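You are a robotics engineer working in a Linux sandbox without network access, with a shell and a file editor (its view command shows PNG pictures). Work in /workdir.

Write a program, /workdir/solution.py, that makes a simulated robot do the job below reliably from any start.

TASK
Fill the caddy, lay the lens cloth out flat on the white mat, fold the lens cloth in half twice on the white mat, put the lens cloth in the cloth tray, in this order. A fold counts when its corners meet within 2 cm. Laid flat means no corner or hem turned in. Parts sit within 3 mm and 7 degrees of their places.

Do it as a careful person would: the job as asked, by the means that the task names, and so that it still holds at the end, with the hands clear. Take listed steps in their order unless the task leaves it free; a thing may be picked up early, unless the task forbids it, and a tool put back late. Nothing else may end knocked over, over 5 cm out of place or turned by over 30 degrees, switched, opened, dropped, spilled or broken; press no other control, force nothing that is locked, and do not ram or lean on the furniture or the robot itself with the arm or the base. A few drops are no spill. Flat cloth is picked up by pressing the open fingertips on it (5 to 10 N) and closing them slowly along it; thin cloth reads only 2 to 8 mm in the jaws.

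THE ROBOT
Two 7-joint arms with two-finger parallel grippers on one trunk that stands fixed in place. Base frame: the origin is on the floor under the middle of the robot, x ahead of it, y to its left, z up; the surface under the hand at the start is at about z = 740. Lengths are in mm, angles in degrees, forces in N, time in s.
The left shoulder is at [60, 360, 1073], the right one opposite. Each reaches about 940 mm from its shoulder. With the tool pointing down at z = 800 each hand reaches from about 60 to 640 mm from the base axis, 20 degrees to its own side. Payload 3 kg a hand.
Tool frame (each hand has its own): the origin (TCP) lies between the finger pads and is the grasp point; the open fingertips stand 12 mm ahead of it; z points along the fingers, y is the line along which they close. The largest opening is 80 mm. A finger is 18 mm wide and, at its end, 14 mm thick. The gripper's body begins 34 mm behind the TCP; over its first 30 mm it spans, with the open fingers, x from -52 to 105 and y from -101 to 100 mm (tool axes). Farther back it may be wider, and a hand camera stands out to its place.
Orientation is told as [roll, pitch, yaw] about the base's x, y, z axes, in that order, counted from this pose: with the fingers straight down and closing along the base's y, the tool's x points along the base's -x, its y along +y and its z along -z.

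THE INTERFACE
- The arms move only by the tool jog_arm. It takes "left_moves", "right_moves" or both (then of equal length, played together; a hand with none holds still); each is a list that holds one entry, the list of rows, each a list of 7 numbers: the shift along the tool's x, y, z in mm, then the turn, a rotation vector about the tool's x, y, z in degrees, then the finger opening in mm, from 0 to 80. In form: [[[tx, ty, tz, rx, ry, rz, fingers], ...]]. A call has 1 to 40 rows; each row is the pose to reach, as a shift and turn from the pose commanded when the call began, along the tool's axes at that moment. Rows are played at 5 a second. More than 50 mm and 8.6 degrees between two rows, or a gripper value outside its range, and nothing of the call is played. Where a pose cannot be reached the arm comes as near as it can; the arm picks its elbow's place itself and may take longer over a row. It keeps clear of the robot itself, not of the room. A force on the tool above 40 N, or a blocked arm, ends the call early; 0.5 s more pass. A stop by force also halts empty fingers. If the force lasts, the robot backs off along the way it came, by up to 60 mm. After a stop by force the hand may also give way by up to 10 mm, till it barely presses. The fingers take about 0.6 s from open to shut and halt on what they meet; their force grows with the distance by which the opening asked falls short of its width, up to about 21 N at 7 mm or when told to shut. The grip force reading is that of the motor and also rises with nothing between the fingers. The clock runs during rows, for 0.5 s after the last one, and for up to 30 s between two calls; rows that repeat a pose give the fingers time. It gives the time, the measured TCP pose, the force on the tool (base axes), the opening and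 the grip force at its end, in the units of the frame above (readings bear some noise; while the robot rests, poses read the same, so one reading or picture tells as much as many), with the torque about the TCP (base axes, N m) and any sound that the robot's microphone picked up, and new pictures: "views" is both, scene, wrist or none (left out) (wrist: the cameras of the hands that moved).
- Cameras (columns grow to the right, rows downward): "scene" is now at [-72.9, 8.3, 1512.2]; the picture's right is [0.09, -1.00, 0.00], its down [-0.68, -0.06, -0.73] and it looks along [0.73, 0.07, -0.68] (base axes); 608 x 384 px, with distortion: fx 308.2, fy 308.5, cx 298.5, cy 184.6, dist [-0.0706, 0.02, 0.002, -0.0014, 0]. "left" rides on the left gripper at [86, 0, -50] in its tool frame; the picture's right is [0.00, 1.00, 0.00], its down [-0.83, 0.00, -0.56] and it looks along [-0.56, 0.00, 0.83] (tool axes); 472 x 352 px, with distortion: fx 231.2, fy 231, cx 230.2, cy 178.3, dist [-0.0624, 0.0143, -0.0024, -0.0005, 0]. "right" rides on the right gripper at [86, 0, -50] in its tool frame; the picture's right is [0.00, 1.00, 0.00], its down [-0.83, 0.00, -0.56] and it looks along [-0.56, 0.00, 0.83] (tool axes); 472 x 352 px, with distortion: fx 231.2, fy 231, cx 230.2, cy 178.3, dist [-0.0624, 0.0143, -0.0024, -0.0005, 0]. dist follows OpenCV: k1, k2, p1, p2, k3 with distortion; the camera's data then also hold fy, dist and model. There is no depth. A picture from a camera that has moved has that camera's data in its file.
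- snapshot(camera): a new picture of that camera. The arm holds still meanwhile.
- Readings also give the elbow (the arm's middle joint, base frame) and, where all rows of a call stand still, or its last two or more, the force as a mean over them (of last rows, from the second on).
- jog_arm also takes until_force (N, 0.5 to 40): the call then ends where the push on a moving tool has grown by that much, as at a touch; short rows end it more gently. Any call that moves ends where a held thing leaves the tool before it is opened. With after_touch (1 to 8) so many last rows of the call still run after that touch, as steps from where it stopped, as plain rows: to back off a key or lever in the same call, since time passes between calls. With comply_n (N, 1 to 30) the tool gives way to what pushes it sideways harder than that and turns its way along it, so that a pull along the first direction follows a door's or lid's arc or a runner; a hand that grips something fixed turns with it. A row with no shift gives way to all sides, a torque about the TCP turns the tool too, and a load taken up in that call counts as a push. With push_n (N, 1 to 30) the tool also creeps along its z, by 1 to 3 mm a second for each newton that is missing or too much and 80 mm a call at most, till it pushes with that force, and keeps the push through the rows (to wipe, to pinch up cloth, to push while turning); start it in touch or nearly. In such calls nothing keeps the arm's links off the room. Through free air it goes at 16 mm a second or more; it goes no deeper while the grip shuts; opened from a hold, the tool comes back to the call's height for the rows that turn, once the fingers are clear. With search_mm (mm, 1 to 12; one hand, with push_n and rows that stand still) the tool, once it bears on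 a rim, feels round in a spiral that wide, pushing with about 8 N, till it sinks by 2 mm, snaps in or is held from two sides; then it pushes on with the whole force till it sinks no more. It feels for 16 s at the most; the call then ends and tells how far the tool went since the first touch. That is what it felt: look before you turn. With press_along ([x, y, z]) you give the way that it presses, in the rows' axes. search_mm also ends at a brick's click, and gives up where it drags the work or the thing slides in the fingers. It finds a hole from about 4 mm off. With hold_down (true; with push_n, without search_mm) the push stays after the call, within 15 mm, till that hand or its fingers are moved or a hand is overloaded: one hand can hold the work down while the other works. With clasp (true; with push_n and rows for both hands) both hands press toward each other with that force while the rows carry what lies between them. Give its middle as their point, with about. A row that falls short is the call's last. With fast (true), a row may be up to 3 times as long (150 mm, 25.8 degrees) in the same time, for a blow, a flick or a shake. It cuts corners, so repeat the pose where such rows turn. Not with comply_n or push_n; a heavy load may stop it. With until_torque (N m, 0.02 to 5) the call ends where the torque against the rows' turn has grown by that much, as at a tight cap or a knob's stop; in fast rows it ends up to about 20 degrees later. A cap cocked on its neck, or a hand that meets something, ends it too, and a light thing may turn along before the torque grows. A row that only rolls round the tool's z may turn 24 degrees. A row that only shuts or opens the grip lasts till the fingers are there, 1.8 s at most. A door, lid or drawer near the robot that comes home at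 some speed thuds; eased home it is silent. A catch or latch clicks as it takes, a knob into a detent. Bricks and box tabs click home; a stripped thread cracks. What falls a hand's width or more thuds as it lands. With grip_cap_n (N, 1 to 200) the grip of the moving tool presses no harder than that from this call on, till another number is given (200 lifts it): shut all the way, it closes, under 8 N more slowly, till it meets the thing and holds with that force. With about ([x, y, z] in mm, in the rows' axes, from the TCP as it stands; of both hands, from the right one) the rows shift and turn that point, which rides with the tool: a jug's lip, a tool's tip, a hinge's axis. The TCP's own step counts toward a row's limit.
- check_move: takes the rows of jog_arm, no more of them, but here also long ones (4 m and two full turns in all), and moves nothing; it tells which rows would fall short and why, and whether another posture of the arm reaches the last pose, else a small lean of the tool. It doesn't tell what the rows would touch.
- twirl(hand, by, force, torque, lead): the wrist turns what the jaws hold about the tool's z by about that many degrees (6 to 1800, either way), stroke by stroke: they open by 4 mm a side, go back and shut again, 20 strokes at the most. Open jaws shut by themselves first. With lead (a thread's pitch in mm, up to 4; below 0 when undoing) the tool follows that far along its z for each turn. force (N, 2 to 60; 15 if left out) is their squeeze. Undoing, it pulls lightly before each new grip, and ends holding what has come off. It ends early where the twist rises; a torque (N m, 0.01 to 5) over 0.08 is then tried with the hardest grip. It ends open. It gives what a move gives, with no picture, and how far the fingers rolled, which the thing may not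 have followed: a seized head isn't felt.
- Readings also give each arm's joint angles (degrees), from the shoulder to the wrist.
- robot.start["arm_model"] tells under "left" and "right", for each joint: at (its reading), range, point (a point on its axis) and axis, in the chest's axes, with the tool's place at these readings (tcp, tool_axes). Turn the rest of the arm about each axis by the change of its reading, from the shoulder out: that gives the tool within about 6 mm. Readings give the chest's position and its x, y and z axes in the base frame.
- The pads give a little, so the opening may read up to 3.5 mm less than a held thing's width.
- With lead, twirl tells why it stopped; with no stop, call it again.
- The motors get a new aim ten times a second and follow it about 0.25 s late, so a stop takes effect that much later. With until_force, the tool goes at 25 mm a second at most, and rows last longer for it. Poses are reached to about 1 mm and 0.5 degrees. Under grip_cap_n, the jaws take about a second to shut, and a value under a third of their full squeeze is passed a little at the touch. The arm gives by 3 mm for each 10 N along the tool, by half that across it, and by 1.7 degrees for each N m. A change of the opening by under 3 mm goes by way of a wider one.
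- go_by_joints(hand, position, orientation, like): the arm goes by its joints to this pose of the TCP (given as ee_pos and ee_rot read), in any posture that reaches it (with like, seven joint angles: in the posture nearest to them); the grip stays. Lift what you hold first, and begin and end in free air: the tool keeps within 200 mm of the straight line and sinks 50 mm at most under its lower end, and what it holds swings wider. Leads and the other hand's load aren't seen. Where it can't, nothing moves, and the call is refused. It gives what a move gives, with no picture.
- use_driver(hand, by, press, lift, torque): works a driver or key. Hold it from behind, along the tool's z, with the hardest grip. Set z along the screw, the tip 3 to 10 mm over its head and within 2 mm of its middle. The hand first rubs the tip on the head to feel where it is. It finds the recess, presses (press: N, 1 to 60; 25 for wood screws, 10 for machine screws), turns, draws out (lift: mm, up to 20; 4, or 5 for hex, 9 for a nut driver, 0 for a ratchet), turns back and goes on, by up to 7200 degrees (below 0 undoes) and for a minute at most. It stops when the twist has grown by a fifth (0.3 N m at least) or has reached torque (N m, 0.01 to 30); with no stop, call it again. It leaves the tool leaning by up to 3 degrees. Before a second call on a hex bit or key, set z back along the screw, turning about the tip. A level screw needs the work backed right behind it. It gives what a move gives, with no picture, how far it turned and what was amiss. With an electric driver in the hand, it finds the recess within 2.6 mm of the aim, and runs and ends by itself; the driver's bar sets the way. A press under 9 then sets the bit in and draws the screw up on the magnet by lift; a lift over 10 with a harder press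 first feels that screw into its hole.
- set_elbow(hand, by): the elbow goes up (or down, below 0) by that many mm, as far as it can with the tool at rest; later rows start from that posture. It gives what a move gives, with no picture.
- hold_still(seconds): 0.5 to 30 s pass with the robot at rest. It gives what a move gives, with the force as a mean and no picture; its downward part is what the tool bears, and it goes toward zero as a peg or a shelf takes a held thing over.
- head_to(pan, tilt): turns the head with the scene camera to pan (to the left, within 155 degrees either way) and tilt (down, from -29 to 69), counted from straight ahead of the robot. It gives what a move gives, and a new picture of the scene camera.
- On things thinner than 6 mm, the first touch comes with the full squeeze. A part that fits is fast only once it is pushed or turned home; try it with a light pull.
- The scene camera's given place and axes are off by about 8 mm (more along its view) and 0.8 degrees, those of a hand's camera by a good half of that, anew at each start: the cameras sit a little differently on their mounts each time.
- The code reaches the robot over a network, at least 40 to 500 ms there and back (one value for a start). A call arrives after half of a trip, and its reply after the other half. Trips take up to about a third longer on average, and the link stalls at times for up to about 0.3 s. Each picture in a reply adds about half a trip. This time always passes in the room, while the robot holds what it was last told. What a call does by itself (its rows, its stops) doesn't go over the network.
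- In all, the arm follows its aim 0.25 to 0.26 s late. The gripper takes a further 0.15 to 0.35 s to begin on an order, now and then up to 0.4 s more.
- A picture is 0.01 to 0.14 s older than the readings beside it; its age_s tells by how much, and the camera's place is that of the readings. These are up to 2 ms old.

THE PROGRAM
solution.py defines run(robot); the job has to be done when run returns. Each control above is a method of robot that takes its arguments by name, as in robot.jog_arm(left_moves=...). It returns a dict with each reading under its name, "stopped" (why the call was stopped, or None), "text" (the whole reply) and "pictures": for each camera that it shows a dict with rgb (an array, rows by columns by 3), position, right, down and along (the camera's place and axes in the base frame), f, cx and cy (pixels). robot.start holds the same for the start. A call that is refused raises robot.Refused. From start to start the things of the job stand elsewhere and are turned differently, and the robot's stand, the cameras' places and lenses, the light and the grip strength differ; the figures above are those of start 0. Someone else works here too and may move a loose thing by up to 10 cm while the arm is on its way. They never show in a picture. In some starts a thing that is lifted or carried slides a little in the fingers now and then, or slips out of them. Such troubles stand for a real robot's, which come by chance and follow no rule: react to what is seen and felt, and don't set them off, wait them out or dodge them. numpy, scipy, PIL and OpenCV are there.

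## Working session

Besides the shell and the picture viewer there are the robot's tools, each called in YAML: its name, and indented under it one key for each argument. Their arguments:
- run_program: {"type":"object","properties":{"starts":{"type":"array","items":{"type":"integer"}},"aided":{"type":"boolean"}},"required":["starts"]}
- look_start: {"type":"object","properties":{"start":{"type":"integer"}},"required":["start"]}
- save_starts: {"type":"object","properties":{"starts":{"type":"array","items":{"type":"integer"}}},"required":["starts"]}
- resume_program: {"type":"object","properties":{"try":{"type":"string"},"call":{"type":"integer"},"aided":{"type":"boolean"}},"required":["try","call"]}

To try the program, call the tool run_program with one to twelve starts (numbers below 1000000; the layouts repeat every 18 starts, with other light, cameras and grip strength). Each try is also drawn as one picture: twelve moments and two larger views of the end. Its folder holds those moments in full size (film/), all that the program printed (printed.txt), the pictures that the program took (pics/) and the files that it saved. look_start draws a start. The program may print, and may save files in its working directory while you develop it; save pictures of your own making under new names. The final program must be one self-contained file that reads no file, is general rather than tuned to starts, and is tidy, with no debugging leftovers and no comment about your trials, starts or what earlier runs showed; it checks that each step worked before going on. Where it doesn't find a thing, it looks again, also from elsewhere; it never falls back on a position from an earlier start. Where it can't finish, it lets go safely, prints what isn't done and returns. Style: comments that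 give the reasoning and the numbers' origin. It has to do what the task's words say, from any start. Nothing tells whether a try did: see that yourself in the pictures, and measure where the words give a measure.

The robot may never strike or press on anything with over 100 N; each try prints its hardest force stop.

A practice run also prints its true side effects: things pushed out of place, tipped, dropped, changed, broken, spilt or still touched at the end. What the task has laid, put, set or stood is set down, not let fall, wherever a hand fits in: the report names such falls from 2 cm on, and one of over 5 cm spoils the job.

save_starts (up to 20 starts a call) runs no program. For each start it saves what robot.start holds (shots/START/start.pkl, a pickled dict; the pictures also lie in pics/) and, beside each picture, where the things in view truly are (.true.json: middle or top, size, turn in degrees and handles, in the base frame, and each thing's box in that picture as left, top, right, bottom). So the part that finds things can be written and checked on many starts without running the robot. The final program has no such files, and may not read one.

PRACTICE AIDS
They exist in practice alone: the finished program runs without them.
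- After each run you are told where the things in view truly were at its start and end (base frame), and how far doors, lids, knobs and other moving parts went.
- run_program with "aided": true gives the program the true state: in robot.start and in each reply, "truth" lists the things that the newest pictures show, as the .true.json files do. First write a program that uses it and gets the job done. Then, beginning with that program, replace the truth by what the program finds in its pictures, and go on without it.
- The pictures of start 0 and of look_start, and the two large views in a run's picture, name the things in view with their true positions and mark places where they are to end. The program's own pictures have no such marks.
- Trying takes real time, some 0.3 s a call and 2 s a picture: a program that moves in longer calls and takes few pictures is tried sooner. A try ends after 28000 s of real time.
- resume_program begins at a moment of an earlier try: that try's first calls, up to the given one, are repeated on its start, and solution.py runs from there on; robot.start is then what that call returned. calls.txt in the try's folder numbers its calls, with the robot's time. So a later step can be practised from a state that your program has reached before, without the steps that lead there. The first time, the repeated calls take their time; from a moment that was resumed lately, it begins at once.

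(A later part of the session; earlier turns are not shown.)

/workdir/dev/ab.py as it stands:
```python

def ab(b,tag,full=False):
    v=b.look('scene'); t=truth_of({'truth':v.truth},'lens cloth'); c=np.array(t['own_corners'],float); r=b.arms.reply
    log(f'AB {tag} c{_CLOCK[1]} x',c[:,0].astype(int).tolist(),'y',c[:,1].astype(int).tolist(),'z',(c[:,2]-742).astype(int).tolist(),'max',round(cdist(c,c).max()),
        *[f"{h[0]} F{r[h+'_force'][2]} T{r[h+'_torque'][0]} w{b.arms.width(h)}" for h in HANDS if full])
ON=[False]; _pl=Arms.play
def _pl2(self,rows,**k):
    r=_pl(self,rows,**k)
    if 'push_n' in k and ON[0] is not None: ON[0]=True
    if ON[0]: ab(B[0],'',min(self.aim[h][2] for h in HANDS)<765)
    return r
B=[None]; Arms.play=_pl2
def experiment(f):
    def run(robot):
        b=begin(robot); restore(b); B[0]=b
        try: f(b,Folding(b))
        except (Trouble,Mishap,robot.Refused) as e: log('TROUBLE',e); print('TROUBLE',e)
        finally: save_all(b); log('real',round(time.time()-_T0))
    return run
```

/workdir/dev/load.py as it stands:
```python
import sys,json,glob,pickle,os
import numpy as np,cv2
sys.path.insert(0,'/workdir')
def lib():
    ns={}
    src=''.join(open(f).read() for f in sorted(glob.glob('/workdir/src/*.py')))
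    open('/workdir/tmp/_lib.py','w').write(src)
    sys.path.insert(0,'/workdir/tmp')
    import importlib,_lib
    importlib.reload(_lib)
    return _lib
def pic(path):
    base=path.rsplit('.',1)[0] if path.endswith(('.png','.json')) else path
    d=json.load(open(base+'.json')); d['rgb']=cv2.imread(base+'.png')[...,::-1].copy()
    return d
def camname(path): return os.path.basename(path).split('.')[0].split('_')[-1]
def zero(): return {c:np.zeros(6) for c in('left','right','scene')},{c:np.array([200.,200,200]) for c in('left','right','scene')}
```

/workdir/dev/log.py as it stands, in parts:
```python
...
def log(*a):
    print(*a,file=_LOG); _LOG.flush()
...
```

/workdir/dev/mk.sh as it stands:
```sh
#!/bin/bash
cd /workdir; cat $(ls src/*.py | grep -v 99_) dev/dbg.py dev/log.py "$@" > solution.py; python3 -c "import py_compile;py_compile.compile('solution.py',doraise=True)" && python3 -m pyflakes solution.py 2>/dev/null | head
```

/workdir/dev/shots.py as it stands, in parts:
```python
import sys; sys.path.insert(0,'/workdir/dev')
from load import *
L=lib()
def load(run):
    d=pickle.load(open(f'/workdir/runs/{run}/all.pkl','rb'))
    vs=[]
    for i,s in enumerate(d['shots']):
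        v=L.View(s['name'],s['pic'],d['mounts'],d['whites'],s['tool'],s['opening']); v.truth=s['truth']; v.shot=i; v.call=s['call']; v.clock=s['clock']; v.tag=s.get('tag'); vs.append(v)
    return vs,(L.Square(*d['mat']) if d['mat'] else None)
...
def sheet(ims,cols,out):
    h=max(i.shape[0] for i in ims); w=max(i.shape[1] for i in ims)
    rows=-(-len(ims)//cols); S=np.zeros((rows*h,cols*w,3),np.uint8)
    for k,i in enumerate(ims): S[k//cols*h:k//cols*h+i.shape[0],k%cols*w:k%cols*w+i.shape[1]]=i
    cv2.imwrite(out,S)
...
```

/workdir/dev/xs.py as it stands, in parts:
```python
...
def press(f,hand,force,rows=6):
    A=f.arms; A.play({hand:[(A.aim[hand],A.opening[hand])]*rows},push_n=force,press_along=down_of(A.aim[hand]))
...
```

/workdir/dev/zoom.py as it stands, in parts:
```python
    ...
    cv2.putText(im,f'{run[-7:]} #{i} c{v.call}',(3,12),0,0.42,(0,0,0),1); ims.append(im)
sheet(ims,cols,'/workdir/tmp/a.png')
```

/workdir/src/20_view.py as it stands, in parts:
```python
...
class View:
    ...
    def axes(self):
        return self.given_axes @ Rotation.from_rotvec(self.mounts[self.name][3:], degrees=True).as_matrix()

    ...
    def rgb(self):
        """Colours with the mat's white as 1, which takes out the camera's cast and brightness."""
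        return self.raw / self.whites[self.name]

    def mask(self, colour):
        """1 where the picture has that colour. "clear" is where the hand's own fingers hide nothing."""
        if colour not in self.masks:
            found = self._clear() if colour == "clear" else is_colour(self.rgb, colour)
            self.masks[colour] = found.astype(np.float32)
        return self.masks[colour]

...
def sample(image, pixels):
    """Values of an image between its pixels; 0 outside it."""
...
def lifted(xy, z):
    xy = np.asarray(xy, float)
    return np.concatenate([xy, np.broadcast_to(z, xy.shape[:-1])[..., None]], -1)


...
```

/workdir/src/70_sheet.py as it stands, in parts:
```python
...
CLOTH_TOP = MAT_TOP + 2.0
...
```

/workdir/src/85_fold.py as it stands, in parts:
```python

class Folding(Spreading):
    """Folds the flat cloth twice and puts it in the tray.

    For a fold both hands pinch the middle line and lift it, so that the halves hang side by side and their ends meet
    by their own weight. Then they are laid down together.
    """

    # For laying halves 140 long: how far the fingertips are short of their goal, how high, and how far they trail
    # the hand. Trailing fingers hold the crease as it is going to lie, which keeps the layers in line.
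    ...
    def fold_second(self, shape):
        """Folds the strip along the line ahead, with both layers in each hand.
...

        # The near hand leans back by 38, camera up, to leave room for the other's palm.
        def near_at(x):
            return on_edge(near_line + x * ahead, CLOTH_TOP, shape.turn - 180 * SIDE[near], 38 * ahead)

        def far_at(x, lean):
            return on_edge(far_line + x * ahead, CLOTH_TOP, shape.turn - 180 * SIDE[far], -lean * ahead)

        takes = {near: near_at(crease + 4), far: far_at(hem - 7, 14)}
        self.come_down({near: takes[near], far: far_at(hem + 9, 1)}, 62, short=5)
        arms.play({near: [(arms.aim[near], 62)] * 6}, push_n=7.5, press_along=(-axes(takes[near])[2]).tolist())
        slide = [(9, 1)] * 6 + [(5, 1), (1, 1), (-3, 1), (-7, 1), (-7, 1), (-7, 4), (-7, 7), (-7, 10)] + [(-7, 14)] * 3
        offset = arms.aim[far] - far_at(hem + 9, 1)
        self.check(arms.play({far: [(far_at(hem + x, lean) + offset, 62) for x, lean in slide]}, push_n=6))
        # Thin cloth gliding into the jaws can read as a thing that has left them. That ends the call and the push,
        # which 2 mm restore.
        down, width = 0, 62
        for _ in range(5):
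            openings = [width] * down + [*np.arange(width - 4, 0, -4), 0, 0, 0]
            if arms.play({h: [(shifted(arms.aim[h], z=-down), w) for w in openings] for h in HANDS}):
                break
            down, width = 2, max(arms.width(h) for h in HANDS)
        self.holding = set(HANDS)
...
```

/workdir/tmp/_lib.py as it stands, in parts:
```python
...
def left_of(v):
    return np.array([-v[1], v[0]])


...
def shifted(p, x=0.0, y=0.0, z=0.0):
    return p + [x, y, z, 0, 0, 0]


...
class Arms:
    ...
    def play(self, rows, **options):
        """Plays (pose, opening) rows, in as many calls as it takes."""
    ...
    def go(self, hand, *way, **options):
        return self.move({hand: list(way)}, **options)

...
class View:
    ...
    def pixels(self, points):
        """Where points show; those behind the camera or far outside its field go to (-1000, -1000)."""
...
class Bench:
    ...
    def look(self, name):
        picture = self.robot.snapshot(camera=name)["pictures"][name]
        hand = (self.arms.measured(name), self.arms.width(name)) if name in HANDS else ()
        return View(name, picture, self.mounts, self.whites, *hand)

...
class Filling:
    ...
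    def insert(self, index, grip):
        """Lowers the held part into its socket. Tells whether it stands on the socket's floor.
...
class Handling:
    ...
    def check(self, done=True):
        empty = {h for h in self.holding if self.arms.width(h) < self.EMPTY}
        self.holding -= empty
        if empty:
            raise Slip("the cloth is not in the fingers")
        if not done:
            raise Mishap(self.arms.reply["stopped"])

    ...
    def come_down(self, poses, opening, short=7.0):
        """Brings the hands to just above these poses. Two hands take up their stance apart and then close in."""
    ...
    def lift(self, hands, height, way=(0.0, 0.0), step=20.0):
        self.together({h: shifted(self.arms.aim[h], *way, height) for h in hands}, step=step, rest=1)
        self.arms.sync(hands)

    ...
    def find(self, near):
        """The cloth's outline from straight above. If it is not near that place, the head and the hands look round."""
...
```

```bash
cd /workdir; grep -E 'AB|real|!!' runs/083_start2/log.txt | sed 's/, /,/g' | cut -c1-150; cat src/60_caddy.py
```

```text
AB  c11 x [719,723,722,722] y [-56,-51,219,216] z [9,10,2,1] max 275 l F0.5 T0.02 w62.1 r F6.3 T-0.05 w61.8
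AB  c13 x [719,721,721,722] y [-56,-49,218,216] z [9,8,3,1] max 274 l F6.8 T0.05 w62.1 r F7.8 T-0.11 w61.8
AB  c15 x [729,720,707,717] y [-30,-27,206,200] z [6,6,1,1] max 237 l F6.5 T-0.02 w1.9 r F8.9 T0.03 w3.5
AB  c17 x [723,718,703,706] y [-21,-13,194,193] z [5,6,4,1] max 216
AB  c19 x [642,703,700,627] y [59,72,103,85] z [9,47,48,4] max 88
AB  c21 x [638,707,704,625] y [241,254,291,271] z [3,43,48,-1] max 95
AB  c23 x [618,704,706,627] y [220,208,209,246] z [1,1,2,1] max 89
AB  c25 x [617,703,688,613] y [215,208,205,231] z [1,1,2,1] max 93
AB  c27 x [617,703,689,613] y [215,208,205,231] z [1,1,2,1] max 93
AB done c31 x [617,703,689,613] y [215,208,205,231] z [1,1,2,1] max 93
real 181

# ----------------------------------------------------------------------------------- filling the caddy

class Grip:
    """Where a held part is in the hand, in the tool's axes."""

    def __init__(self, part, view):
        tool_axes = axes(view.tool)
        self.part, self.place, self.axes = part, (part.place - view.tool[:3]) @ tool_axes, tool_axes.T @ part.axes
        self.place[1] = 0       # the jaws have centred it
        self.first = (self.place, self.axes, *self.fit(view))

    def placed(self, tool):
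        return tool[:3] + axes(tool) @ self.place, axes(tool) @ self.axes

    def plumb(self, near, foot):
        """The pose close to near that stands the part upright with its foot at this place."""
        up = self.placed(near)[1][:, 2]
        upright = swing(unit(up[:2]) * np.degrees(np.arccos(min(up[2], 1)))) @ axes(near)
        return pose_of(foot - upright @ self.place, upright, near[3])

    def fit(self, view):
        """Between flat pads the part can only slide and swing in their plane."""
        tool, tool_axes = view.tool[:3], axes(view.tool)
        ways = np.array([[0, 0, 1, 0, 0, 0], [0, 0, 0, *tool_axes[:, 1]], [*heading(view.tool[3]), 0, 0, 0, 0]])
        _, place, part_axes = nudged([view], self.part, *self.placed(view.tool), ways,
                                     spread((15, 1.5), (20, 2), (6, 1.5)), whole_match, tool)
        for size in (2.0, 0.6):
            _, place, part_axes = nudged([view], self.part, place, part_axes, ways, spread(*[(size, size / 4)] * 3),
                                         edge_match, tool)
        return (place - tool) @ tool_axes, tool_axes.T @ part_axes

    def update(self, view):
        """Follows a slip. A single fit is soft along the camera's view, so only its change since the grip counts,
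        and only where that moves the outline plainly."""
        place, part_axes, fit_place, fit_axes = self.first
        new_place, new_axes = self.fit(view)
        tool, tool_axes = view.tool[:3], axes(view.tool)
        fits = [(tool + tool_axes @ p, tool_axes @ a) for p, a in ((fit_place, fit_axes), (new_place, new_axes))]
        before, after = (view.pixels(self.part.points @ a.T + p) for p, a in fits)
        old, new = (float(whole_match(view, *outline(view, self.part, *fit)[1:])) for fit in fits)
        self.moved = (float(np.linalg.norm(after - before, axis=1).mean()), float(new / old))
        # Another background alone betters the fit by up to 0.4; after a true slip the new fit is twice as good.
        if self.moved[0] > 6 and new > 1.6 * old:
            turn = new_axes @ fit_axes.T
            self.place, self.axes = new_place + turn @ (place - fit_place), turn @ part_axes


class Filling:
    """Stands the parts in their sockets, one by one."""

    CLEAR = TABLE + 128     # over the tallest thing, the blower in its socket, with 14 to spare
    SURE = 1.1              # right fits match 1.3 to 2.4, fits to the bare table under 0.8
    NEAR = 0.9              # from as near as the grip, a lean of a few degrees costs that much of the match

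    def __init__(self, bench):
        self.bench, self.arms = bench, bench.arms
        self.parts, self.hand = make_parts(), "left"
        self.caddy = self.home = None       # home is where the caddy stood at first
        self.caddy_lost = False
        self.width = 0.0                    # of the part, across the planned grip

    def run(self):
        self.find_caddy(self.bench.first_views)
        for index, part in enumerate(self.parts):
            if not self.seated(index):
                self.seek(part, self.bench.first_views, fallen=False)
        tries = np.zeros(len(self.parts), int)
        while not self.filled():
            # A lost part is looked for at once. One that has fallen or gives trouble waits for the others, which
            # leaves more room round it.
            _, index = min((-1 if part.place is None else tries[i] // 3 + part.lying, i)
                           for i, part in enumerate(self.parts) if not self.seated(i))
            tries[index] += 1
            if tries[index] > 20:
                raise Trouble(f"the {self.parts[index].name} is not in the caddy")
            if self.parts[index].place is None:
                self.search(index)
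            elif self.parts[index].lying:
                self.stand_up(self.parts[index])
            else:
                self.transfer(index)
            if self.filled():
                self.find_caddy([], self.caddy)
        self.bench.obstacles = self.obstacles(None)

    def filled(self):
        return all(self.seated(i) for i in range(len(self.parts)))

    # ---- looking

    def above(self, p):
        """The pose raised till fingertips and palm pass over everything on the table."""
        return shifted(p, z=self.CLEAR - min(p[2] - TIP, palm_height(p)))

    def travel(self, goal, opening):
        here = self.arms.aim[self.hand]
        self.arms.go(self.hand, at_height(here, max(here[2], self.above(here)[2])), (goal, opening), rest=3)

    def look_at(self, xy, yaw=0.0, z=905.0):
        """A picture with xy in its middle, where the camera's axis meets things 25 tall."""
        back = 0.675 * (z + 50 - TABLE - 25) - 86
        self.travel(within_reach(self.hand, pose(xy - back * heading(yaw), z, yaw)), 80)
        return self.bench.look(self.hand)

    def sweep(self):
        """Pictures of the table round the caddy and the mat, for when a thing is not where it was."""
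        aside = SIDE[self.hand] * np.array([0, 1.0])
        middle = self.bench.mat.middle + [-60, 0]
        for offset, yaw in ((300, 0), (100, -40), (500, 30), (300, -90), (-150, -30)):
            yield self.look_at(middle + offset * aside, yaw * SIDE[self.hand], 1000)

    def find_caddy(self, views, near=None):
        """Measures the caddy from above and sees which parts stand in it."""
        views = list(views)
        for extra in itertools.chain([None], self.sweep()):
            views += [extra] if extra else []
            rough = find_caddy(views, self.bench.mat) if views else near
            if rough is None:
                continue
            view = self.look_at(rough.middle, z=925)
            inside = [self.seated(i) for i in range(len(self.parts))]
            hiding = [s for i, p in enumerate(self.parts) if inside[i]
                      for s in p.solids(lifted(rough.socket(i), Caddy.FLOOR), turned(np.eye(3), rough.turn).T)]
            caddy = self.measure_caddy(view, rough, 6 if rough is near else 18, hiding)
            if caddy is None:
                continue
            self.caddy, self.home = caddy, caddy.middle if self.home is None or rough is not near else self.home
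            for index, part in enumerate(self.parts):
                if self.confirm(index, view):
                    part.place, part.axes = self.seat(index)
                elif inside[index]:
                    part.place = None
            return
        raise Trouble("the caddy was not found")

    def measure_caddy(self, view, rough, span, hiding):
        """The rims stand out by 0.11 to 0.19 where the fit is right, and by under 0.07 elsewhere. Parts in the
        caddy hide and shade them, but then these show that it has stayed. None if it is not there."""
        caddy, contrast = fit_caddy(view, rough, span, hiding)
        self.found = contrast
        if contrast > 0.085:
            return caddy
        stayed = any(self.seated(i) and self.confirm(i, view) for i in range(len(self.parts)))
        return self.caddy if stayed else None

    def ground(self, xy):
        return Caddy.RIM if self.caddy.covers(xy) else self.bench.ground(xy)

    def seek(self, part, views, fallen=True):
        """Looks for the part in these pictures, and notes where it is. Gives the match, or 0."""
        best = (self.SURE, None, None)
        for lying in (False, True)[:1 + fallen]:
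            for spot in mark_spots(views, part, lying, self.bench.tray)[:4]:
                seeing = [v for v in views if v.tool is not None
                          and sample(v.mask("clear"), v.pixels(lifted([spot], TABLE + 30)))[0] > 0.5]
                seeing = sorted(seeing, key=lambda v: dist(v.place[:2], spot))[:2]
                for view, ground in itertools.product(seeing, {self.ground(spot), self.bench.ground(spot)}):
                    match, place, part_axes = fit_part(view, part, spot, ground, lying, span=18)
                    # Standing and lying can look alike from one side, but not from two.
                    if fallen and match > best[0]:
                        match = np.mean([match_at(v, part, place, part_axes) for v in seeing])
                    if match > best[0] and not self.taken(part, place + part_axes[:, 2] * part.mark_height):
                        best = (match, place, part_axes)
        if best[1] is None:
            return 0.0
        _, part.place, part.axes = best
        return best[0]

    def taken(self, part, place):
        """Whether a find is only another part that is known to stand there."""
        return any(p is not part and p.place is not None and dist(p.place[:2], place[:2]) < 24 for p in self.parts)

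    def search(self, index):
        """Looks at the part's socket, under the hand and round the table, and makes sure of a find from two sides."""
        part, here = self.parts[index], self.arms.aim[self.hand][:2]
        match, part.place, part.axes = fit_leaning(self.two_views(self.caddy.socket(index)), part, *self.seat(index))
        if match > 1.25 and not self.taken(part, part.place + part.axes[:, 2] * part.mark_height):
            if part.lean < 4 and part.place[2] < Caddy.FLOOR + 3:
                part.place, part.axes = self.seat(index)
            return
        for view in itertools.chain((self.look_at(here, z=980) for _ in range(1)), self.sweep()):
            if self.seek(part, [view]):
                views = self.two_views(part.place + part.axes[:, 2] * part.height / 2)
                if self.seek(part, views) > 1.25:
                    if part.lying:
                        part.place, part.axes = fit_propped(views, part)
                    return
        part.place = None
        raise Trouble(f"the {part.name} was not found")

    def two_views(self, point):
        return [self.look_at(point[:2], azimuth(outward(self.hand, point)) + turn, 920) for turn in (-50, 40)]

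    def refit(self, part, view, span=12.0):
        """Fits the part anew near where it was, and gives the match."""
        mark = (part.place + part.mark_height * part.axes[:, 2])[:2]
        match, place, part_axes = fit_part(view, part, mark, self.ground(mark), part.lying, span)
        if match > self.SURE:
            part.place, part.axes = place, part_axes
        return match

    def review(self, view):
        """Brings the places of all loose parts up to date: one that has moved must not get in the hand's way.
        Gives those that the picture should show and does not."""
        loose = [p for i, p in enumerate(self.parts) if p.place is not None and not self.seated(i) and p.level]
        shown = [p for p in loose if sample(view.mask("clear"), view.pixels(p.skin()[::5])).mean() > 0.8]
        return [p for p in shown if not self.still_there(p, view) and self.seek(p, [view], p.lying) < 1.25]

    def still_there(self, part, view):
        """A weak match, as of a white cap against the mat, will do if it has the part where it was."""
        before, match = part.place, self.refit(part, view)
        return match > (self.SURE if dist(part.place, before) < 5 else 1.25)

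    def seated(self, index):
        part = self.parts[index]
        return (part.place is not None and part.upright and self.caddy is not None and dist(part.place[:2], self.caddy.socket(index)) < 3
                and abs(part.place[2] - Caddy.FLOOR) < 3)

    def confirm(self, index, view):
        """Tells whether the picture shows the part down in its socket, rather than on the rim or not at all."""
        part, (socket, upright) = self.parts[index], self.seat(index)
        down, up = (nudged([view], part, socket + [0, 0, z], upright, np.eye(6)[:3], spread((1, 1), (1, 1), (2, 1)),
                           whole_match, socket) for z in (0, Caddy.RIM - Caddy.FLOOR))
        self.verdict = (down[0], up[0])
        # A part in its socket matches 1.3 to 1.9, an empty socket under 0.75.
        return down[0] > max(up[0], 0.95)

    # ---- planning

    def obstacles(self, part):
        return np.concatenate([self.caddy.skin()] + [p.skin() for p in self.parts
                                                     if p is not part and p.place is not None])

    def worth(self, p, opening, obstacles):
        """How good a gripping pose is: room round the hand first, then reach. Below 0 it will not do."""
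        near = obstacles[np.linalg.norm(obstacles[:, :2] - p[:2], axis=1) < 190]
        gaps = [hand_gap(shifted(p, z=z), opening, near) for z in (0, 15, 30, 50)] if len(near) else []
        gap, reach = min(gaps + [palm_height(p) - MAT_TOP]), spare_reach(self.hand, p)
        gap = min(gap, WORK_AREA[1][0] - palm_corners(p)[:, 0].max())
        if gap < 2 or reach < 6 or yaw_room(self.hand, p) < 0:
            return min(gap - 2, reach - 6, yaw_room(self.hand, p)) - 50
        return min(gap, 12) + min(reach, 30) / 4

    def plan(self, index):
        """Gives the pose and the opening for taking the part, and notes the pose for setting it down.

        The hand may lean about the line along which it closes, by the same angle in both; the part stays upright.
        """
        part, obstacles = self.parts[index], self.obstacles(self.parts[index])

        def best(foot, askew, yaws, lean, opening, near_yaw):
            poses = [tipped(pose(foot, foot[2] + part.grip, yaw, lean * heading(yaw)), foot, unit(part.axes[:2, 2]), askew)
                     for yaw in yaws]
            return max(((self.worth(p, opening, obstacles) - 0.01 * abs(p[3] - near_yaw), p) for p in poses),
                       key=lambda c: c[0])

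        any_yaw, both_ends = np.arange(-225, 226, 15), np.array([-360, -180, 0, 180])
        plans = []
        for (across, width), lean in itertools.product(zip((0, 90), part.widths), (0, 10, 20, 30, -10, -20)):
            put_yaws, take_yaws = (any_yaw if part.is_round else turn + across + both_ends
                                   for turn in (self.caddy.turn, azimuth(part.axes[:, 0])))
            put_worth, put = best(self.seat(index)[0], 0, put_yaws, lean, width + 10, 0)
            for room in (18, 10):
                take_worth, take = best(part.place, part.lean, take_yaws, lean, width + room, put[3])
                # A plain, wide-open grip on the broad faces is worth a few mm of room.
                plain = 0.3 * room - 0.15 * abs(lean) - 0.1 * across
                plans.append((put_worth + take_worth + plain, take, put, width + room, width))
        _, take, self.put, opening, self.width = max(plans, key=lambda p: p[0])
        return take, opening

    def route(self, part, take, put):
        """The way for carrying: as low as clears all things, round them if need be, so that little can come of a
        slip. It leaves 17 under the foot, since a part may slide that far down in the fingers."""
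        obstacles, radius = self.obstacles(part), np.linalg.norm(part.points[:, :2], axis=1).max()
        detours = [(0, 0)] + list(itertools.product((-70, -130), (0, -70, 70)))
        for foot, detour in itertools.product(np.arange(Caddy.RIM + 18, self.CLEAR + 12, 12), detours):
            start, end = (at_height(p, foot + part.grip) for p in (take, put))
            via = shifted(end, *detour)
            via[3:] += (start - end)[3:] * dist(via[:2], end[:2]) / (dist(via[:2], end[:2]) + dist(via[:2], start[:2]))
            way = np.concatenate([np.linspace(start, via, 16), np.linspace(via, end, 8)])
            tall = obstacles[obstacles[:, 2] > foot - 17, :2]
            gaps = np.array([(hand_gap(p, self.width, obstacles),
                              np.linalg.norm(tall - p[:2], axis=1).min(initial=99) - radius) for p in way])
            if np.all(gaps.min(0) >= np.minimum(10, gaps[[0, -1]].min(0) - 1)):
                break
        return [start, via, end]

    def free_spot(self, part, poses_at):
        """The best of the poses that poses_at gives for spots on the mat."""
        obstacles = self.obstacles(part)
        spots = self.bench.mat.middle + spread((60, 60), (60, 60)) + [-30, 40 * SIDE[self.hand]]
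        return max((p for xy in spots for p in poses_at(xy)), key=lambda p: self.worth(p, 80, obstacles)
                   + min(np.linalg.norm(obstacles[:, :2] - p[:2], axis=1).min(), 130) / 10)

    # ---- doing

    def approach(self, part, plan):
        """Brings the open hand down round the part. plan gives the pose for that and the opening, from the part's
        place as last seen. Tells whether the part is there as planned."""
        arms, hand, upright = self.arms, self.hand, part.upright
        # The part may have been moved meanwhile, so the aim is taken from straight above it.
        for attempt in range(5):
            take, opening = plan()
            if attempt and dist(arms.aim[hand][:2], take[:2]) < 15 and dist(arms.aim[hand][3:], take[3:]) < 12:
                break
            self.travel(self.above(take), opening)
            if part in self.review(self.bench.look(hand)) or part.upright != upright:
                part.place = None
                return False
        before = shifted(take, *(45 * (np.array([0, 0, 1]) if part.lying else part.axes[:, 2])))
        arms.go(hand, (self.above(before), opening), before, step=25)
        if not arms.go(hand, take, step=5, rest=3, until_force=8):
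            self.let_go(part, opening)
            return False
        seen = part.place
        if upright and (self.refit(part, self.bench.look(hand), 6) < self.NEAR or dist(part.place, seen) > 5):
            self.let_go(part, opening)
            return False
        take[:2] += (part.place - seen)[:2]
        if dist(arms.measured(hand)[:2], take[:2]) > 1.5:
            arms.trim(hand, take)
        arms.grip({hand: 0}, rows=2)
        if not self.holds():
            self.let_go(part, opening)
        return part.place is not None

    def let_go(self, part, opening):
        """Opens the hand and raises it. Where the part is now has to be seen anew."""
        self.arms.grip({self.hand: opening}, rows=2)
        here = self.arms.aim[self.hand]
        self.arms.go(self.hand, at_height(here, max(here[2], self.above(here)[2])), step=30, rest=2)
        part.place = None

    def transfer(self, index):
        """One try at taking the part to its socket. Whatever comes of it, the hand ends empty."""
        part, arms, hand = self.parts[index], self.arms, self.hand
        if not self.approach(part, lambda: self.plan(index)):
            return
        grip, take = Grip(part, self.bench.look(hand)), arms.aim[hand]
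        way = self.route(part, take, self.put)
        if not part.upright:
            way.insert(0, shifted(take, *(16 * part.axes[:, 2])))
        way.append(at_height(way[-1], Caddy.RIM + 18 + part.grip))
        seated = arms.go(hand, *way, step=30, rest=3) and self.holds() and self.insert(index, grip)
        if not seated and self.holds():
            arms.go(hand, *way[::-1], at_height(take, take[2] + 20), step=25)
            arms.go(hand, shifted(take, z=-4), step=4, until_force=3)
        self.let_go(part, self.width + 10)
        if seated and self.confirm(index, self.bench.look(hand)):
            part.place, part.axes = self.seat(index)
        if self.caddy_lost:
            self.caddy_lost = False
            self.find_caddy([], self.caddy)

    def stand_up(self, part):
        """One try at standing a fallen part on a free spot of the mat.

        The hand takes it leaning 21 degrees toward the foot and swings on by 90; in both poses the palm just clears
        the table. Where that first pose can't be had, the part is only laid down a better way round.
        """
        arms, hand, height = self.arms, self.hand, 46.0

        def plan():
            skin = (part.skin() - part.place) @ part.axes
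            across = skin[abs(skin[:, 2] - height) < 9] @ part.axes.T[:, :2] @ left_of(part.axes[:2, 2])
            self.width, spot = np.ptp(across), part.place + height * part.axes[:, 2]
            opening, footward = min(self.width + 22, 80), azimuth(-part.axes[:2, 2])
            low = max(spot[2], self.ground(spot) + 16)
            poses = [within_reach(hand, pose(spot, low, footward + turn)) for turn in (-360, -180, 0, 180)]
            poses += [pose(spot, low, footward + turn, 21 * heading(footward)) for turn in (-360, 0)]
            worths = np.array([self.worth(p, opening, self.obstacles(part)) for p in poses])
            worths[4:] += 30 if part.level else -999
            self.standing = worths.argmax() > 3
            return poses[worths.argmax()], opening

        if not self.approach(part, plan):
            return
        take = arms.aim[hand]

        def poses_at(xy):
            out = azimuth(outward(hand, xy))
            if self.standing:
                return [pose(xy, MAT_TOP + height, yaw, -69 * heading(yaw))
                        for yaw in out - SIDE[hand] * np.array([175, 150, 125])]
            return [pose(xy, take[2] - self.ground(take) + MAT_TOP, out + turn, turned(take[4:], out + turn - take[3]))
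                    for turn in SIDE[hand] * np.array([45, -135])]

        put = self.free_spot(part, poses_at)
        level = pose(put, 0, put[3], turned(take[4:], put[3] - take[3]))
        if arms.go(hand, self.above(take), self.above(level), self.above(put), shifted(put, z=18), step=30):
            arms.go(hand, shifted(put, z=-6), step=3, until_force=2.5)
        opening = min(self.width + 22, 80)
        arms.grip({hand: opening}, rows=2)
        if self.standing:
            # Back along the fingers first, or the palm would catch the part's top.
            back = shifted(arms.aim[hand], *(-45 * axes(put)[:, 2]))
            arms.go(hand, back, self.above(back), self.above(pose(put, 0, put[3])), step=30)
        self.let_go(part, opening)

    def holds(self):
        # The pads give by up to 3.5.
        return self.width - 6 < self.arms.width(self.hand) < self.width + 4

    def insert(self, index, grip):
        """Lowers the held part into its socket. Tells whether it stands on the socket's floor.

        The sockets leave 1 mm a side, no more than the arm's own play. So the foot goes in tilted, with its low
        edge well inside the rim; the slanting edge then centres it as a chamfer would.
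        """
        part, arms, hand = self.parts[index], self.arms, self.hand
        self.note = []
        for tilt, inside, press in ((13, 3.0, 0.3), (15, 4.0, 1.5), (15, 5.0, 3.0)):
            view = self.bench.look(hand)
            grip.update(view)
            hiding = part.solids(*grip.placed(view.tool))
            hiding += [s for i, p in enumerate(self.parts) if self.seated(i) for s in p.solids(p.place, p.axes)]
            caddy = self.measure_caddy(view, self.caddy, 6, hiding)
            if caddy is None:
                self.caddy_lost = True
                return False
            self.move_caddy(caddy)
            socket, clear = lifted(self.caddy.socket(index), Caddy.RIM), arms.aim[hand]
            level = grip.plumb(clear, socket)
            if not part.is_round:
                level[3] += wrap(self.caddy.turn - azimuth(grip.placed(level)[1][:, 0]), 180)
                level = grip.plumb(level, socket)
            toward, edge, dip = self.entry(part, grip, level, tilt)

            def stage(back, depth, angle):
                # The tilted flank overhangs the foot's edge; back counts from the flank at the rim's height.
                back += max(depth, 0) * np.tan(np.radians(angle))
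                return shifted(tipped(level, edge, toward, angle), *(-back * toward), -depth)

            deep = Caddy.RIM - Caddy.FLOOR
            arms.go(hand, stage(inside, -10, tilt), stage(inside, -3, tilt), step=8, turn=5, rest=1)
            arms.go(hand, stage(inside, 1.5, tilt), stage(-press, 2.5, tilt), stage(-press, dip + 1.5, tilt),
                    stage(-press, dip + 3, 0), stage(0, deep + 4, 0), step=2, turn=2, until_force=7)
            self.note.append((self.found, self.caddy.middle, toward, arms.measured(hand)[2] - level[2] + deep))
            if not self.holds():
                return False
            # After a slide in the fingers the floor comes that much earlier than reckoned, but the rim comes 15.
            if arms.measured(hand)[2] < level[2] - deep + 5:
                return True
            arms.go(hand, shifted(arms.aim[hand], z=12), clear, step=8, turn=5, rest=3)
        return False

    def entry(self, part, grip, level, tilt):
        """The way to tilt the part that leaves most room: that direction, the foot's lowest point, and how deep
        this gets before the foot's sides meet the rim. A box goes in corner first."""
        obstacles, (place, part_axes) = self.obstacles(part), grip.placed(level)
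        foot = part.points[part.points[:, 2] == 0] @ part_axes.T + place
        tall = obstacles[obstacles[:, 2] > Caddy.RIM + 5]

        def room(toward):
            p = tipped(level, foot[np.argmax(foot[:, :2] @ toward)], toward, tilt)
            beside = cdist(part.skin(*grip.placed(p))[::3], tall[::3]).min() if len(tall) else 10
            # The foot may nudge the caddy a little that way, which had best be toward where it stood.
            homeward = np.clip(toward @ (self.home - self.caddy.middle), -2, 2)
            # The part can swing between the pads, but has to follow a tilt across them.
            across = abs(toward @ axes(level)[:2, 1])
            return self.worth(p, self.width, obstacles) + min(beside, 10) + 1.5 * homeward + 8 * across

        toward = max(heading(level[3] + (np.arange(0, 360, 30) if part.is_round else np.arange(45, 360, 90))).T,
                     key=room)
        dip = np.sin(np.radians(tilt)) * np.abs(part.points[part.points[:, 2] == 0, 1]).max()
        return toward, foot[np.argmax(foot[:, :2] @ toward)], dip

    def move_caddy(self, caddy):
        """Notes the caddy's new place; what stands in it has gone along."""
        inside = [i for i in range(len(self.parts)) if self.seated(i)]
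        self.caddy = caddy
        for i in inside:
            self.parts[i].place, self.parts[i].axes = self.seat(i)

    def seat(self, index):
        return lifted(self.caddy.socket(index), Caddy.FLOOR), turned(np.eye(3), self.caddy.turn).T
```

```bash
cd /workdir && cat > dev/tipcrop.py <<'E'
import sys; sys.path.insert(0,'/workdir/dev')
from shots import *
cols=int(sys.argv[1]); ims=[]
for a in sys.argv[2:]:
    run,ids=a.split(':'); vs,mat=load(run)
    for v in ([vs[int(i)] for i in ids.split(',')] if ids else [v for v in vs if v.name!='scene' and v.tool[2]<800]):
        c=v.pixels(v.tool[None,:3])[0].astype(int); im=np.clip(v.raw,0,255).astype(np.uint8)[...,::-1]
        im=im[max(c[1]-130,0):c[1]+50,c[0]-130:c[0]+130][::-1,::-1]; im=cv2.resize(im,(520,360),interpolation=cv2.INTER_CUBIC)
        cv2.putText(im,f'{run[:3]} {v.shot} {v.name} c{v.call}',(3,12),0,0.45,(0,0,255),1); ims.append(im)
sheet(ims,cols,'/workdir/tmp/a.png')
E
python3 dev/tipcrop.py 3 082_start2: 081_start2:8,9
```

```text
(no output)
```

View /workdir/tmp/a.png

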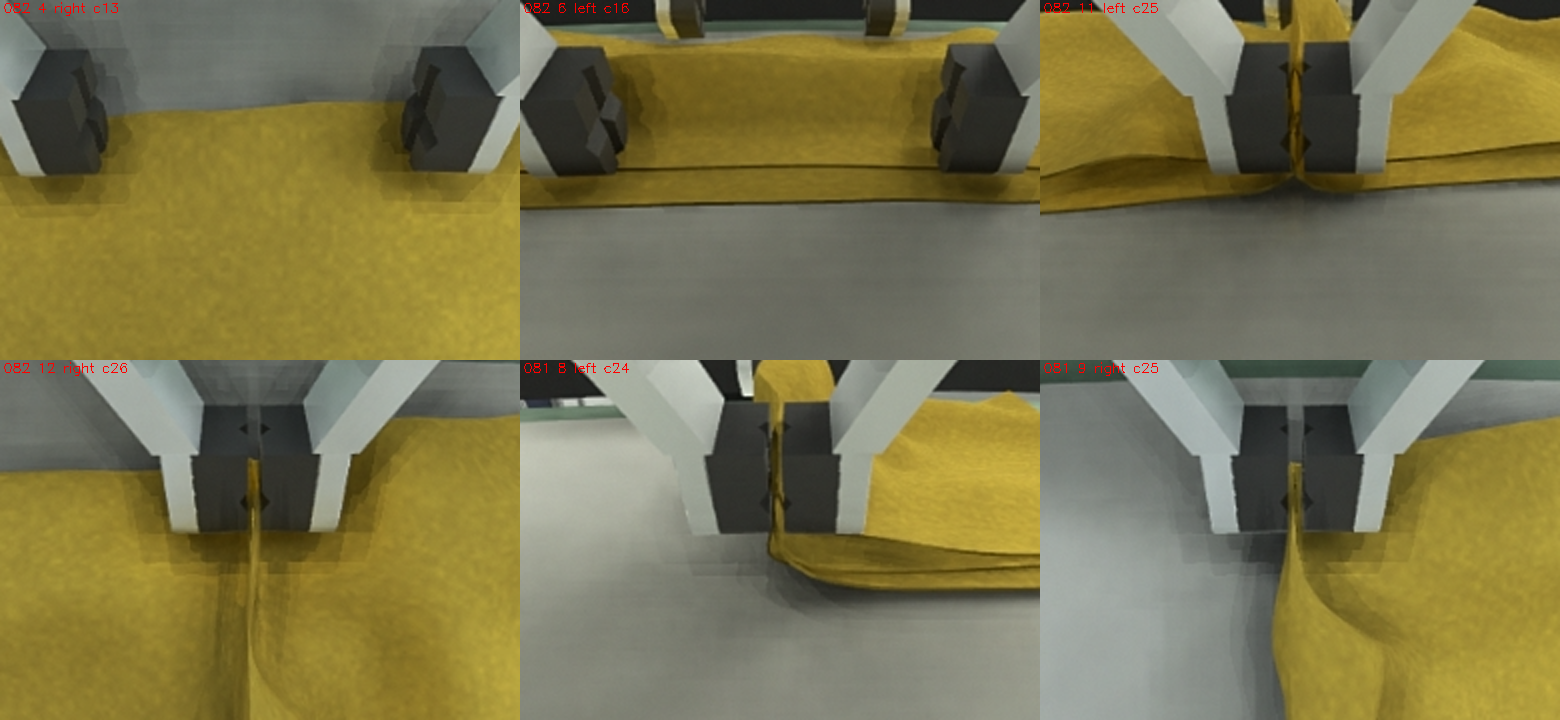

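```bash
cd /workdir && cat >> src/70_sheet.py <<'E'
def layer_edges(view, point, out):
    """From a hand that hovers over the doubled cloth's edge: how far out from the point the lower layer ends, and
    the upper one, on either side between the fingers. The upper hem shows as a thin dark line; where there is
    none, it is the outline."""
    steps, found = np.arange(-40, 25, 0.5), []
    for side in (-1, 1):
        places = point + steps[:, None, None] * out + side * np.arange(12, 27)[:, None] * left_of(out)
        pixels = view.pixels(lifted(places, CLOTH_TOP))
        yellow, light = (sample(image, pixels).mean(1) for image in (view.mask("yellow"), view.rgb[..., :2].sum(-1)))
        outline = steps[yellow > 0.5].max(initial=steps[0])
        dips = (1 - light / ndimage.grey_closing(light, 11)) * (steps < outline - 3)
        found.append((outline, steps[dips.argmax()] if dips.max() > 0.07 else outline))
        _DIP.append(round(float(dips.max()), 2))
    return np.array(found).T


_DIP = []
E
python3 - <<'E'
import re
p='/workdir/src/70_sheet.py'; s=open(p).read()
s=s.replace("tip\n\ndef layer_edges","tip\n\n\ndef layer_edges"); open(p,'w').write(s)
E
cat > dev/t_edges.py <<'E'
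import sys; sys.path.insert(0,'/workdir/dev')
from shots import *
for a in sys.argv[1:]:
    run,ids=a.split(':'); vs,mat=load(run)
    for v in ([vs[int(i)] for i in ids.split(',')] if ids else [v for v in vs if v.name!='scene' and v.tool[2]<800]):
        T=L.axes(v.tool); low=v.tool[:3]+T@[9*np.sign(-T[2,0]),0,12]; out=np.array([1.,0])*(1 if low[0]>660 else -1)
        print(run,v.shot,v.name,low.round(1),L.layer_edges(v,low[:2],out).tolist(),L._DIP[-2:])
E
python3 dev/t_edges.py 082_start2:4,6; sed -n '/^class View/,/^class Grid/p' src/20_view.py
```

```text
082_start2 4 right [600.4  85.3 743.2] [[5.5, 3.0], [5.5, 3.0]] [0.02, 0.03]
082_start2 6 left [724.5  88.2 743.5] [[8.5, 7.5], [-6.0, -6.5]] [0.41, 0.41]
class View:
    """A picture with its camera. mounts[name] is that camera's true place on its mount: a shift and a turn
    in the camera's own axes, found by calibrate(). whites[name] is how that camera shows the white mat."""

    def __init__(self, name, picture, mounts, whites, tool=None, opening=80.0):
        self.name, self.mounts, self.whites = name, mounts, whites
        self.tool, self.opening, self.masks = tool, opening, {}
        self.raw = np.asarray(picture["rgb"], np.float32)
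        self.size = self.raw.shape[1::-1]
        self.given_place = np.array(picture["position"], float)
        # A hand camera's place is told with a standing error of up to 1 mm, which the resting tool's reading lacks.
        if tool is not None and dist(tool[:3] + axes(tool) @ HAND_CAMERA, self.given_place) < 2.5:
            self.given_place = tool[:3] + axes(tool) @ HAND_CAMERA
        given = np.array([picture["right"], picture["down"], picture["along"]], float).T
        self.given_axes = Rotation.from_matrix(given).as_matrix()
        self.focal = np.array([picture["f"], picture.get("fy", picture["f"])], float)
        self.centre = np.array([picture["cx"], picture["cy"]], float)
        self.lens = np.array(picture.get("dist", np.zeros(5)), float)

    @property
    def place(self):
        return self.given_place + self.given_axes @ self.mounts[self.name][:3]

    @property
    def axes(self):
        return self.given_axes @ Rotation.from_rotvec(self.mounts[self.name][3:], degrees=True).as_matrix()

    @property
    def rgb(self):
        """Colours with the mat's white as 1, which takes out the camera's cast and brightness."""
        return self.raw / self.whites[self.name]

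    def mask(self, colour):
        """1 where the picture has that colour. "clear" is where the hand's own fingers hide nothing."""
        if colour not in self.masks:
            found = self._clear() if colour == "clear" else is_colour(self.rgb, colour)
            self.masks[colour] = found.astype(np.float32)
        return self.masks[colour]

    def _clear(self):
        clear = np.zeros(self.raw.shape[:2], np.uint8)
        clear[2:-2, 2:-2] = 1
        for sign, (near, far) in itertools.product((-1, 1), zip(FINGER, FINGER[1:])) if self.tool is not None else ():
            block = [(x, sign * (self.opening / 2 + y), z) for z, half, inner, outer in (near, far)
                     for x in (-half - 1, half + 1) for y in (inner - 1, outer + 1)]
            corners = self.pixels(self.tool[:3] + np.array(block) @ axes(self.tool).T)
            cv2.fillConvexPoly(clear, cv2.convexHull(np.round(corners[corners[:, 0] > -999]).astype(np.int32)), 0)
        return clear

    def pixels(self, points):
        """Where points show; those behind the camera or far outside its field go to (-1000, -1000)."""
        q = (np.asarray(points, float) - self.place) @ self.axes
        x, y = (q[..., i] / np.maximum(q[..., 2], 1e-3) for i in (0, 1))
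        r2 = x * x + y * y
        seen = (q[..., 2] > 1) & (r2 < 3.0)
        x, y, r2 = x * seen, y * seen, r2 * seen
        k1, k2, p1, p2, k3 = self.lens
        gain = 1 + r2 * (k1 + r2 * (k2 + r2 * k3))
        bent = np.stack([x * gain + 2 * p1 * x * y + p2 * (r2 + 2 * x * x),
                         y * gain + 2 * p2 * x * y + p1 * (r2 + 2 * y * y)], -1)
        return np.where(seen[..., None], bent * self.focal + self.centre, -1000.0)

    def rays(self, pixels):
        pixels = np.asarray(pixels, float)
        flat = cv2.undistortPointsIter(((pixels - self.centre) / self.focal).reshape(-1, 1, 2), np.eye(3), self.lens,
                                       None, None, (cv2.TERM_CRITERIA_COUNT, 20, 0)).reshape(-1, 2)
        return (np.c_[flat, np.ones(len(flat))] @ self.axes.T).reshape(pixels.shape[:-1] + (3,))

    def on_plane(self, pixels, z):
        rays = self.rays(pixels)
        return self.place + rays * ((z - self.place[2]) / rays[..., 2:])

    def inside(self, pixels, margin=1.0):
        return np.all((pixels >= margin) & (pixels <= np.array(self.size) - 1 - margin), -1)


def sample(image, pixels):
    """Values of an image between its pixels; 0 outside it."""
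    flat = np.asarray(pixels, np.float32).reshape(-1, 2)
    width = 1000        # OpenCV takes maps of under 32767 rows and columns
    padded = np.zeros(((len(flat) // width + 1) * width, 2), np.float32)
    padded[:len(flat)] = flat
    out = cv2.remap(np.asarray(image, np.float32), padded.reshape(-1, width, 2), None, cv2.INTER_LINEAR)
    return out.reshape((-1,) + image.shape[2:])[:len(flat)].reshape(np.shape(pixels)[:-1] + image.shape[2:])


def lifted(xy, z):
    xy = np.asarray(xy, float)
    return np.concatenate([xy, np.broadcast_to(z, xy.shape[:-1])[..., None]], -1)


class Grid:
```

```bash
cd /workdir && python3 - <<'E'
p='src/85_fold.py'; s=open(p).read()
a=s.index("        takes = {near: near_at(crease + 4)"); b=s.index("        # Thin cloth gliding into the jaws")
s=s[:a]+'''        def press(hand, p, slide=0.0):
            arms.go(hand, shifted(p, z=5), step=10, turn=5, rest=1)
            way = [0] * 6 + [*np.linspace(0, slide, 6), slide] * bool(slide)
            self.check(arms.play({hand: [(shifted(arms.aim[hand], *(x * ahead)), 62) for x in way]},
                                 push_n=7, press_along=(-axes(p)[2]).tolist()))

        self.come_down({near: near_at(crease + 6), far: far_at(hem - 9, -2)}, 62, short=5)
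        # The crease and the hems are wavy, so each hand takes its aim from close by.
        crease -= layer_edges(self.bench.look(near), near_line + crease * ahead, -ahead)[0].min()
        takes = {near: near_at(crease + NEAR_IN)}
        press(near, takes[near])
        for tries_left in (3, 2, 1, 0):
            lower, upper = hem + layer_edges(self.bench.look(far), far_line + hem * ahead, ahead)
            bare = min(lower - upper)
            log('edges', crease, hem, lower, upper, _DIP[-2:])
            if bare > OVER + 1 or not tries_left:
                break
            press(far, far_at(upper.min() - 9, -2), bare - OVER - 5)
            self.lift([far], 8)
        takes[far] = far_at(min(upper.max() + OVER, lower.min() - 2), FAR_LEAN)
        press(far, takes[far])
'''+s[b:]
s=s.replace("class Folding(","NEAR_IN, OVER, FAR_LEAN = 7, 12, 14\n\n\nclass Folding(")
open(p,'w').write(s)
E
cat > dev/b3.py <<'E'

_lr=Folding.lay_ridge
def _lr2(self,*a):
    self.bench.look('left'); self.bench.look('right'); ON[0]=True; ab(self.bench,'pinched',True); return _lr(self,*a)
Folding.lay_ridge=_lr2
@experiment
def run(b,f):
    ON[0]=None; s=f.find(f.place-[60,0]); near=f.fold_second(s); ON[0]=None; s=f.find(near); ab(b,'done')
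E
dev/mk.sh dev/cl.py dev/rs.py dev/ab.py dev/b3.py
```

```text
(no output)
```

resume_program:
  try: "079_start2"
  call: 270
  aided: true

```text
start 2: the program ran to its end; ended at 706 s after 48 calls; force stops 0; side effects: none; picture: runs/084_start2/film.png
truly, at the start (base frame, mm): air blower middle [714.0, 406.0, 794.0], turned 121.0 degrees; fluid bottle middle [716.0, 522.0, 782.0], turned -25.0 degrees; swab tube middle [568.0, 359.0, 780.0], turned -107.0 degrees; dust brush middle [699.0, 295.0, 773.0], turned 11.0 degrees; tissue pack middle [689.0, 217.0, 772.0], turned 107.0 degrees; lens cloth middle [609.0, -196.0, 764.0], its own corners [[689.0, -186.0, 741.0], [662.0, -259.0, 741.0], [588.0, -286.0, 749.0], [614.0, -101.0, 741.0]], 22% lying open; white mat top [740.0, 100.0, 742.0], turned -90.0 degrees; clean tray top [918.0, -220.0, 744.0], turned -67.0 degrees; caddy middle [810.0, 415.0, 752.0], turned -90.0 degrees
truly, at the end (base frame, mm): air blower middle [810.0, 508.0, 802.0], turned 121.0 degrees; fluid bottle middle [809.0, 453.0, 790.0], turned 20.0 degrees; swab tube middle [809.0, 406.0, 788.0], turned -107.0 degrees; dust brush middle [808.0, 364.0, 781.0], turned 12.0 degrees; tissue pack middle [808.0, 321.0, 778.0], turned -180.0 degrees; lens cloth middle [656.0, 127.0, 747.0], its own corners [[717.0, 201.0, 743.0], [724.0, 184.0, 743.0], [705.0, 194.0, 746.0], [695.0, 202.0, 747.0]], 27% lying open; white mat top [740.0, 100.0, 742.0], turned -90.0 degrees; clean tray top [918.0, -220.0, 744.0], turned -67.0 degrees
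```

```bash
cd /workdir; grep -E 'AB|real|!!|edges' runs/084_start2/log.txt | sed 's/, /,/g' | cut -c1-150; python3 dev/tipcrop.py 3 084_start2:
```

```text
edges -64.87769533491107 69.68722195129494 [70.68722195 70.18722195] [70.68722195 70.18722195] [0.01,0.01]
edges -64.87769533491107 69.68722195129494 [70.18722195 70.18722195] [59.18722195 59.68722195] [0.25,0.31]
edges -64.87769533491107 69.68722195129494 [70.18722195 69.68722195] [58.18722195 59.68722195] [0.2,0.28]
edges -64.87769533491107 69.68722195129494 [69.68722195 69.18722195] [54.18722195 56.18722195] [0.19,0.26]
[665s c28] !! jog_arm stopped: stopped in row 13 (right hand): the held thing left the tool; the commanded pose is now the measured one
AB pinched c32 x [731,722,704,712] y [-30,-28,207,201] z [6,7,3,1] max 239 l F3.7 T-0.07 w2.8 r F4.4 T0.02 w2.0
AB  c34 x [732,722,708,712] y [-16,-14,186,188] z [5,7,2,1] max 205
AB  c36 x [729,727,704,707] y [81,58,112,89] z [48,61,59,44] max 59
AB  c38 x [730,723,707,701] y [267,265,307,274] z [42,48,57,42] max 49
AB  c40 x [724,724,713,701] y [205,185,203,209] z [1,1,5,4] max 33
AB  c42 x [717,724,705,694] y [201,184,193,202] z [1,1,4,5] max 35
AB  c44 x [717,724,705,695] y [201,184,194,202] z [1,1,4,5] max 34
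AB done c48 x [717,724,705,695] y [201,184,194,202] z [1,1,4,5] max 34
real 274
```

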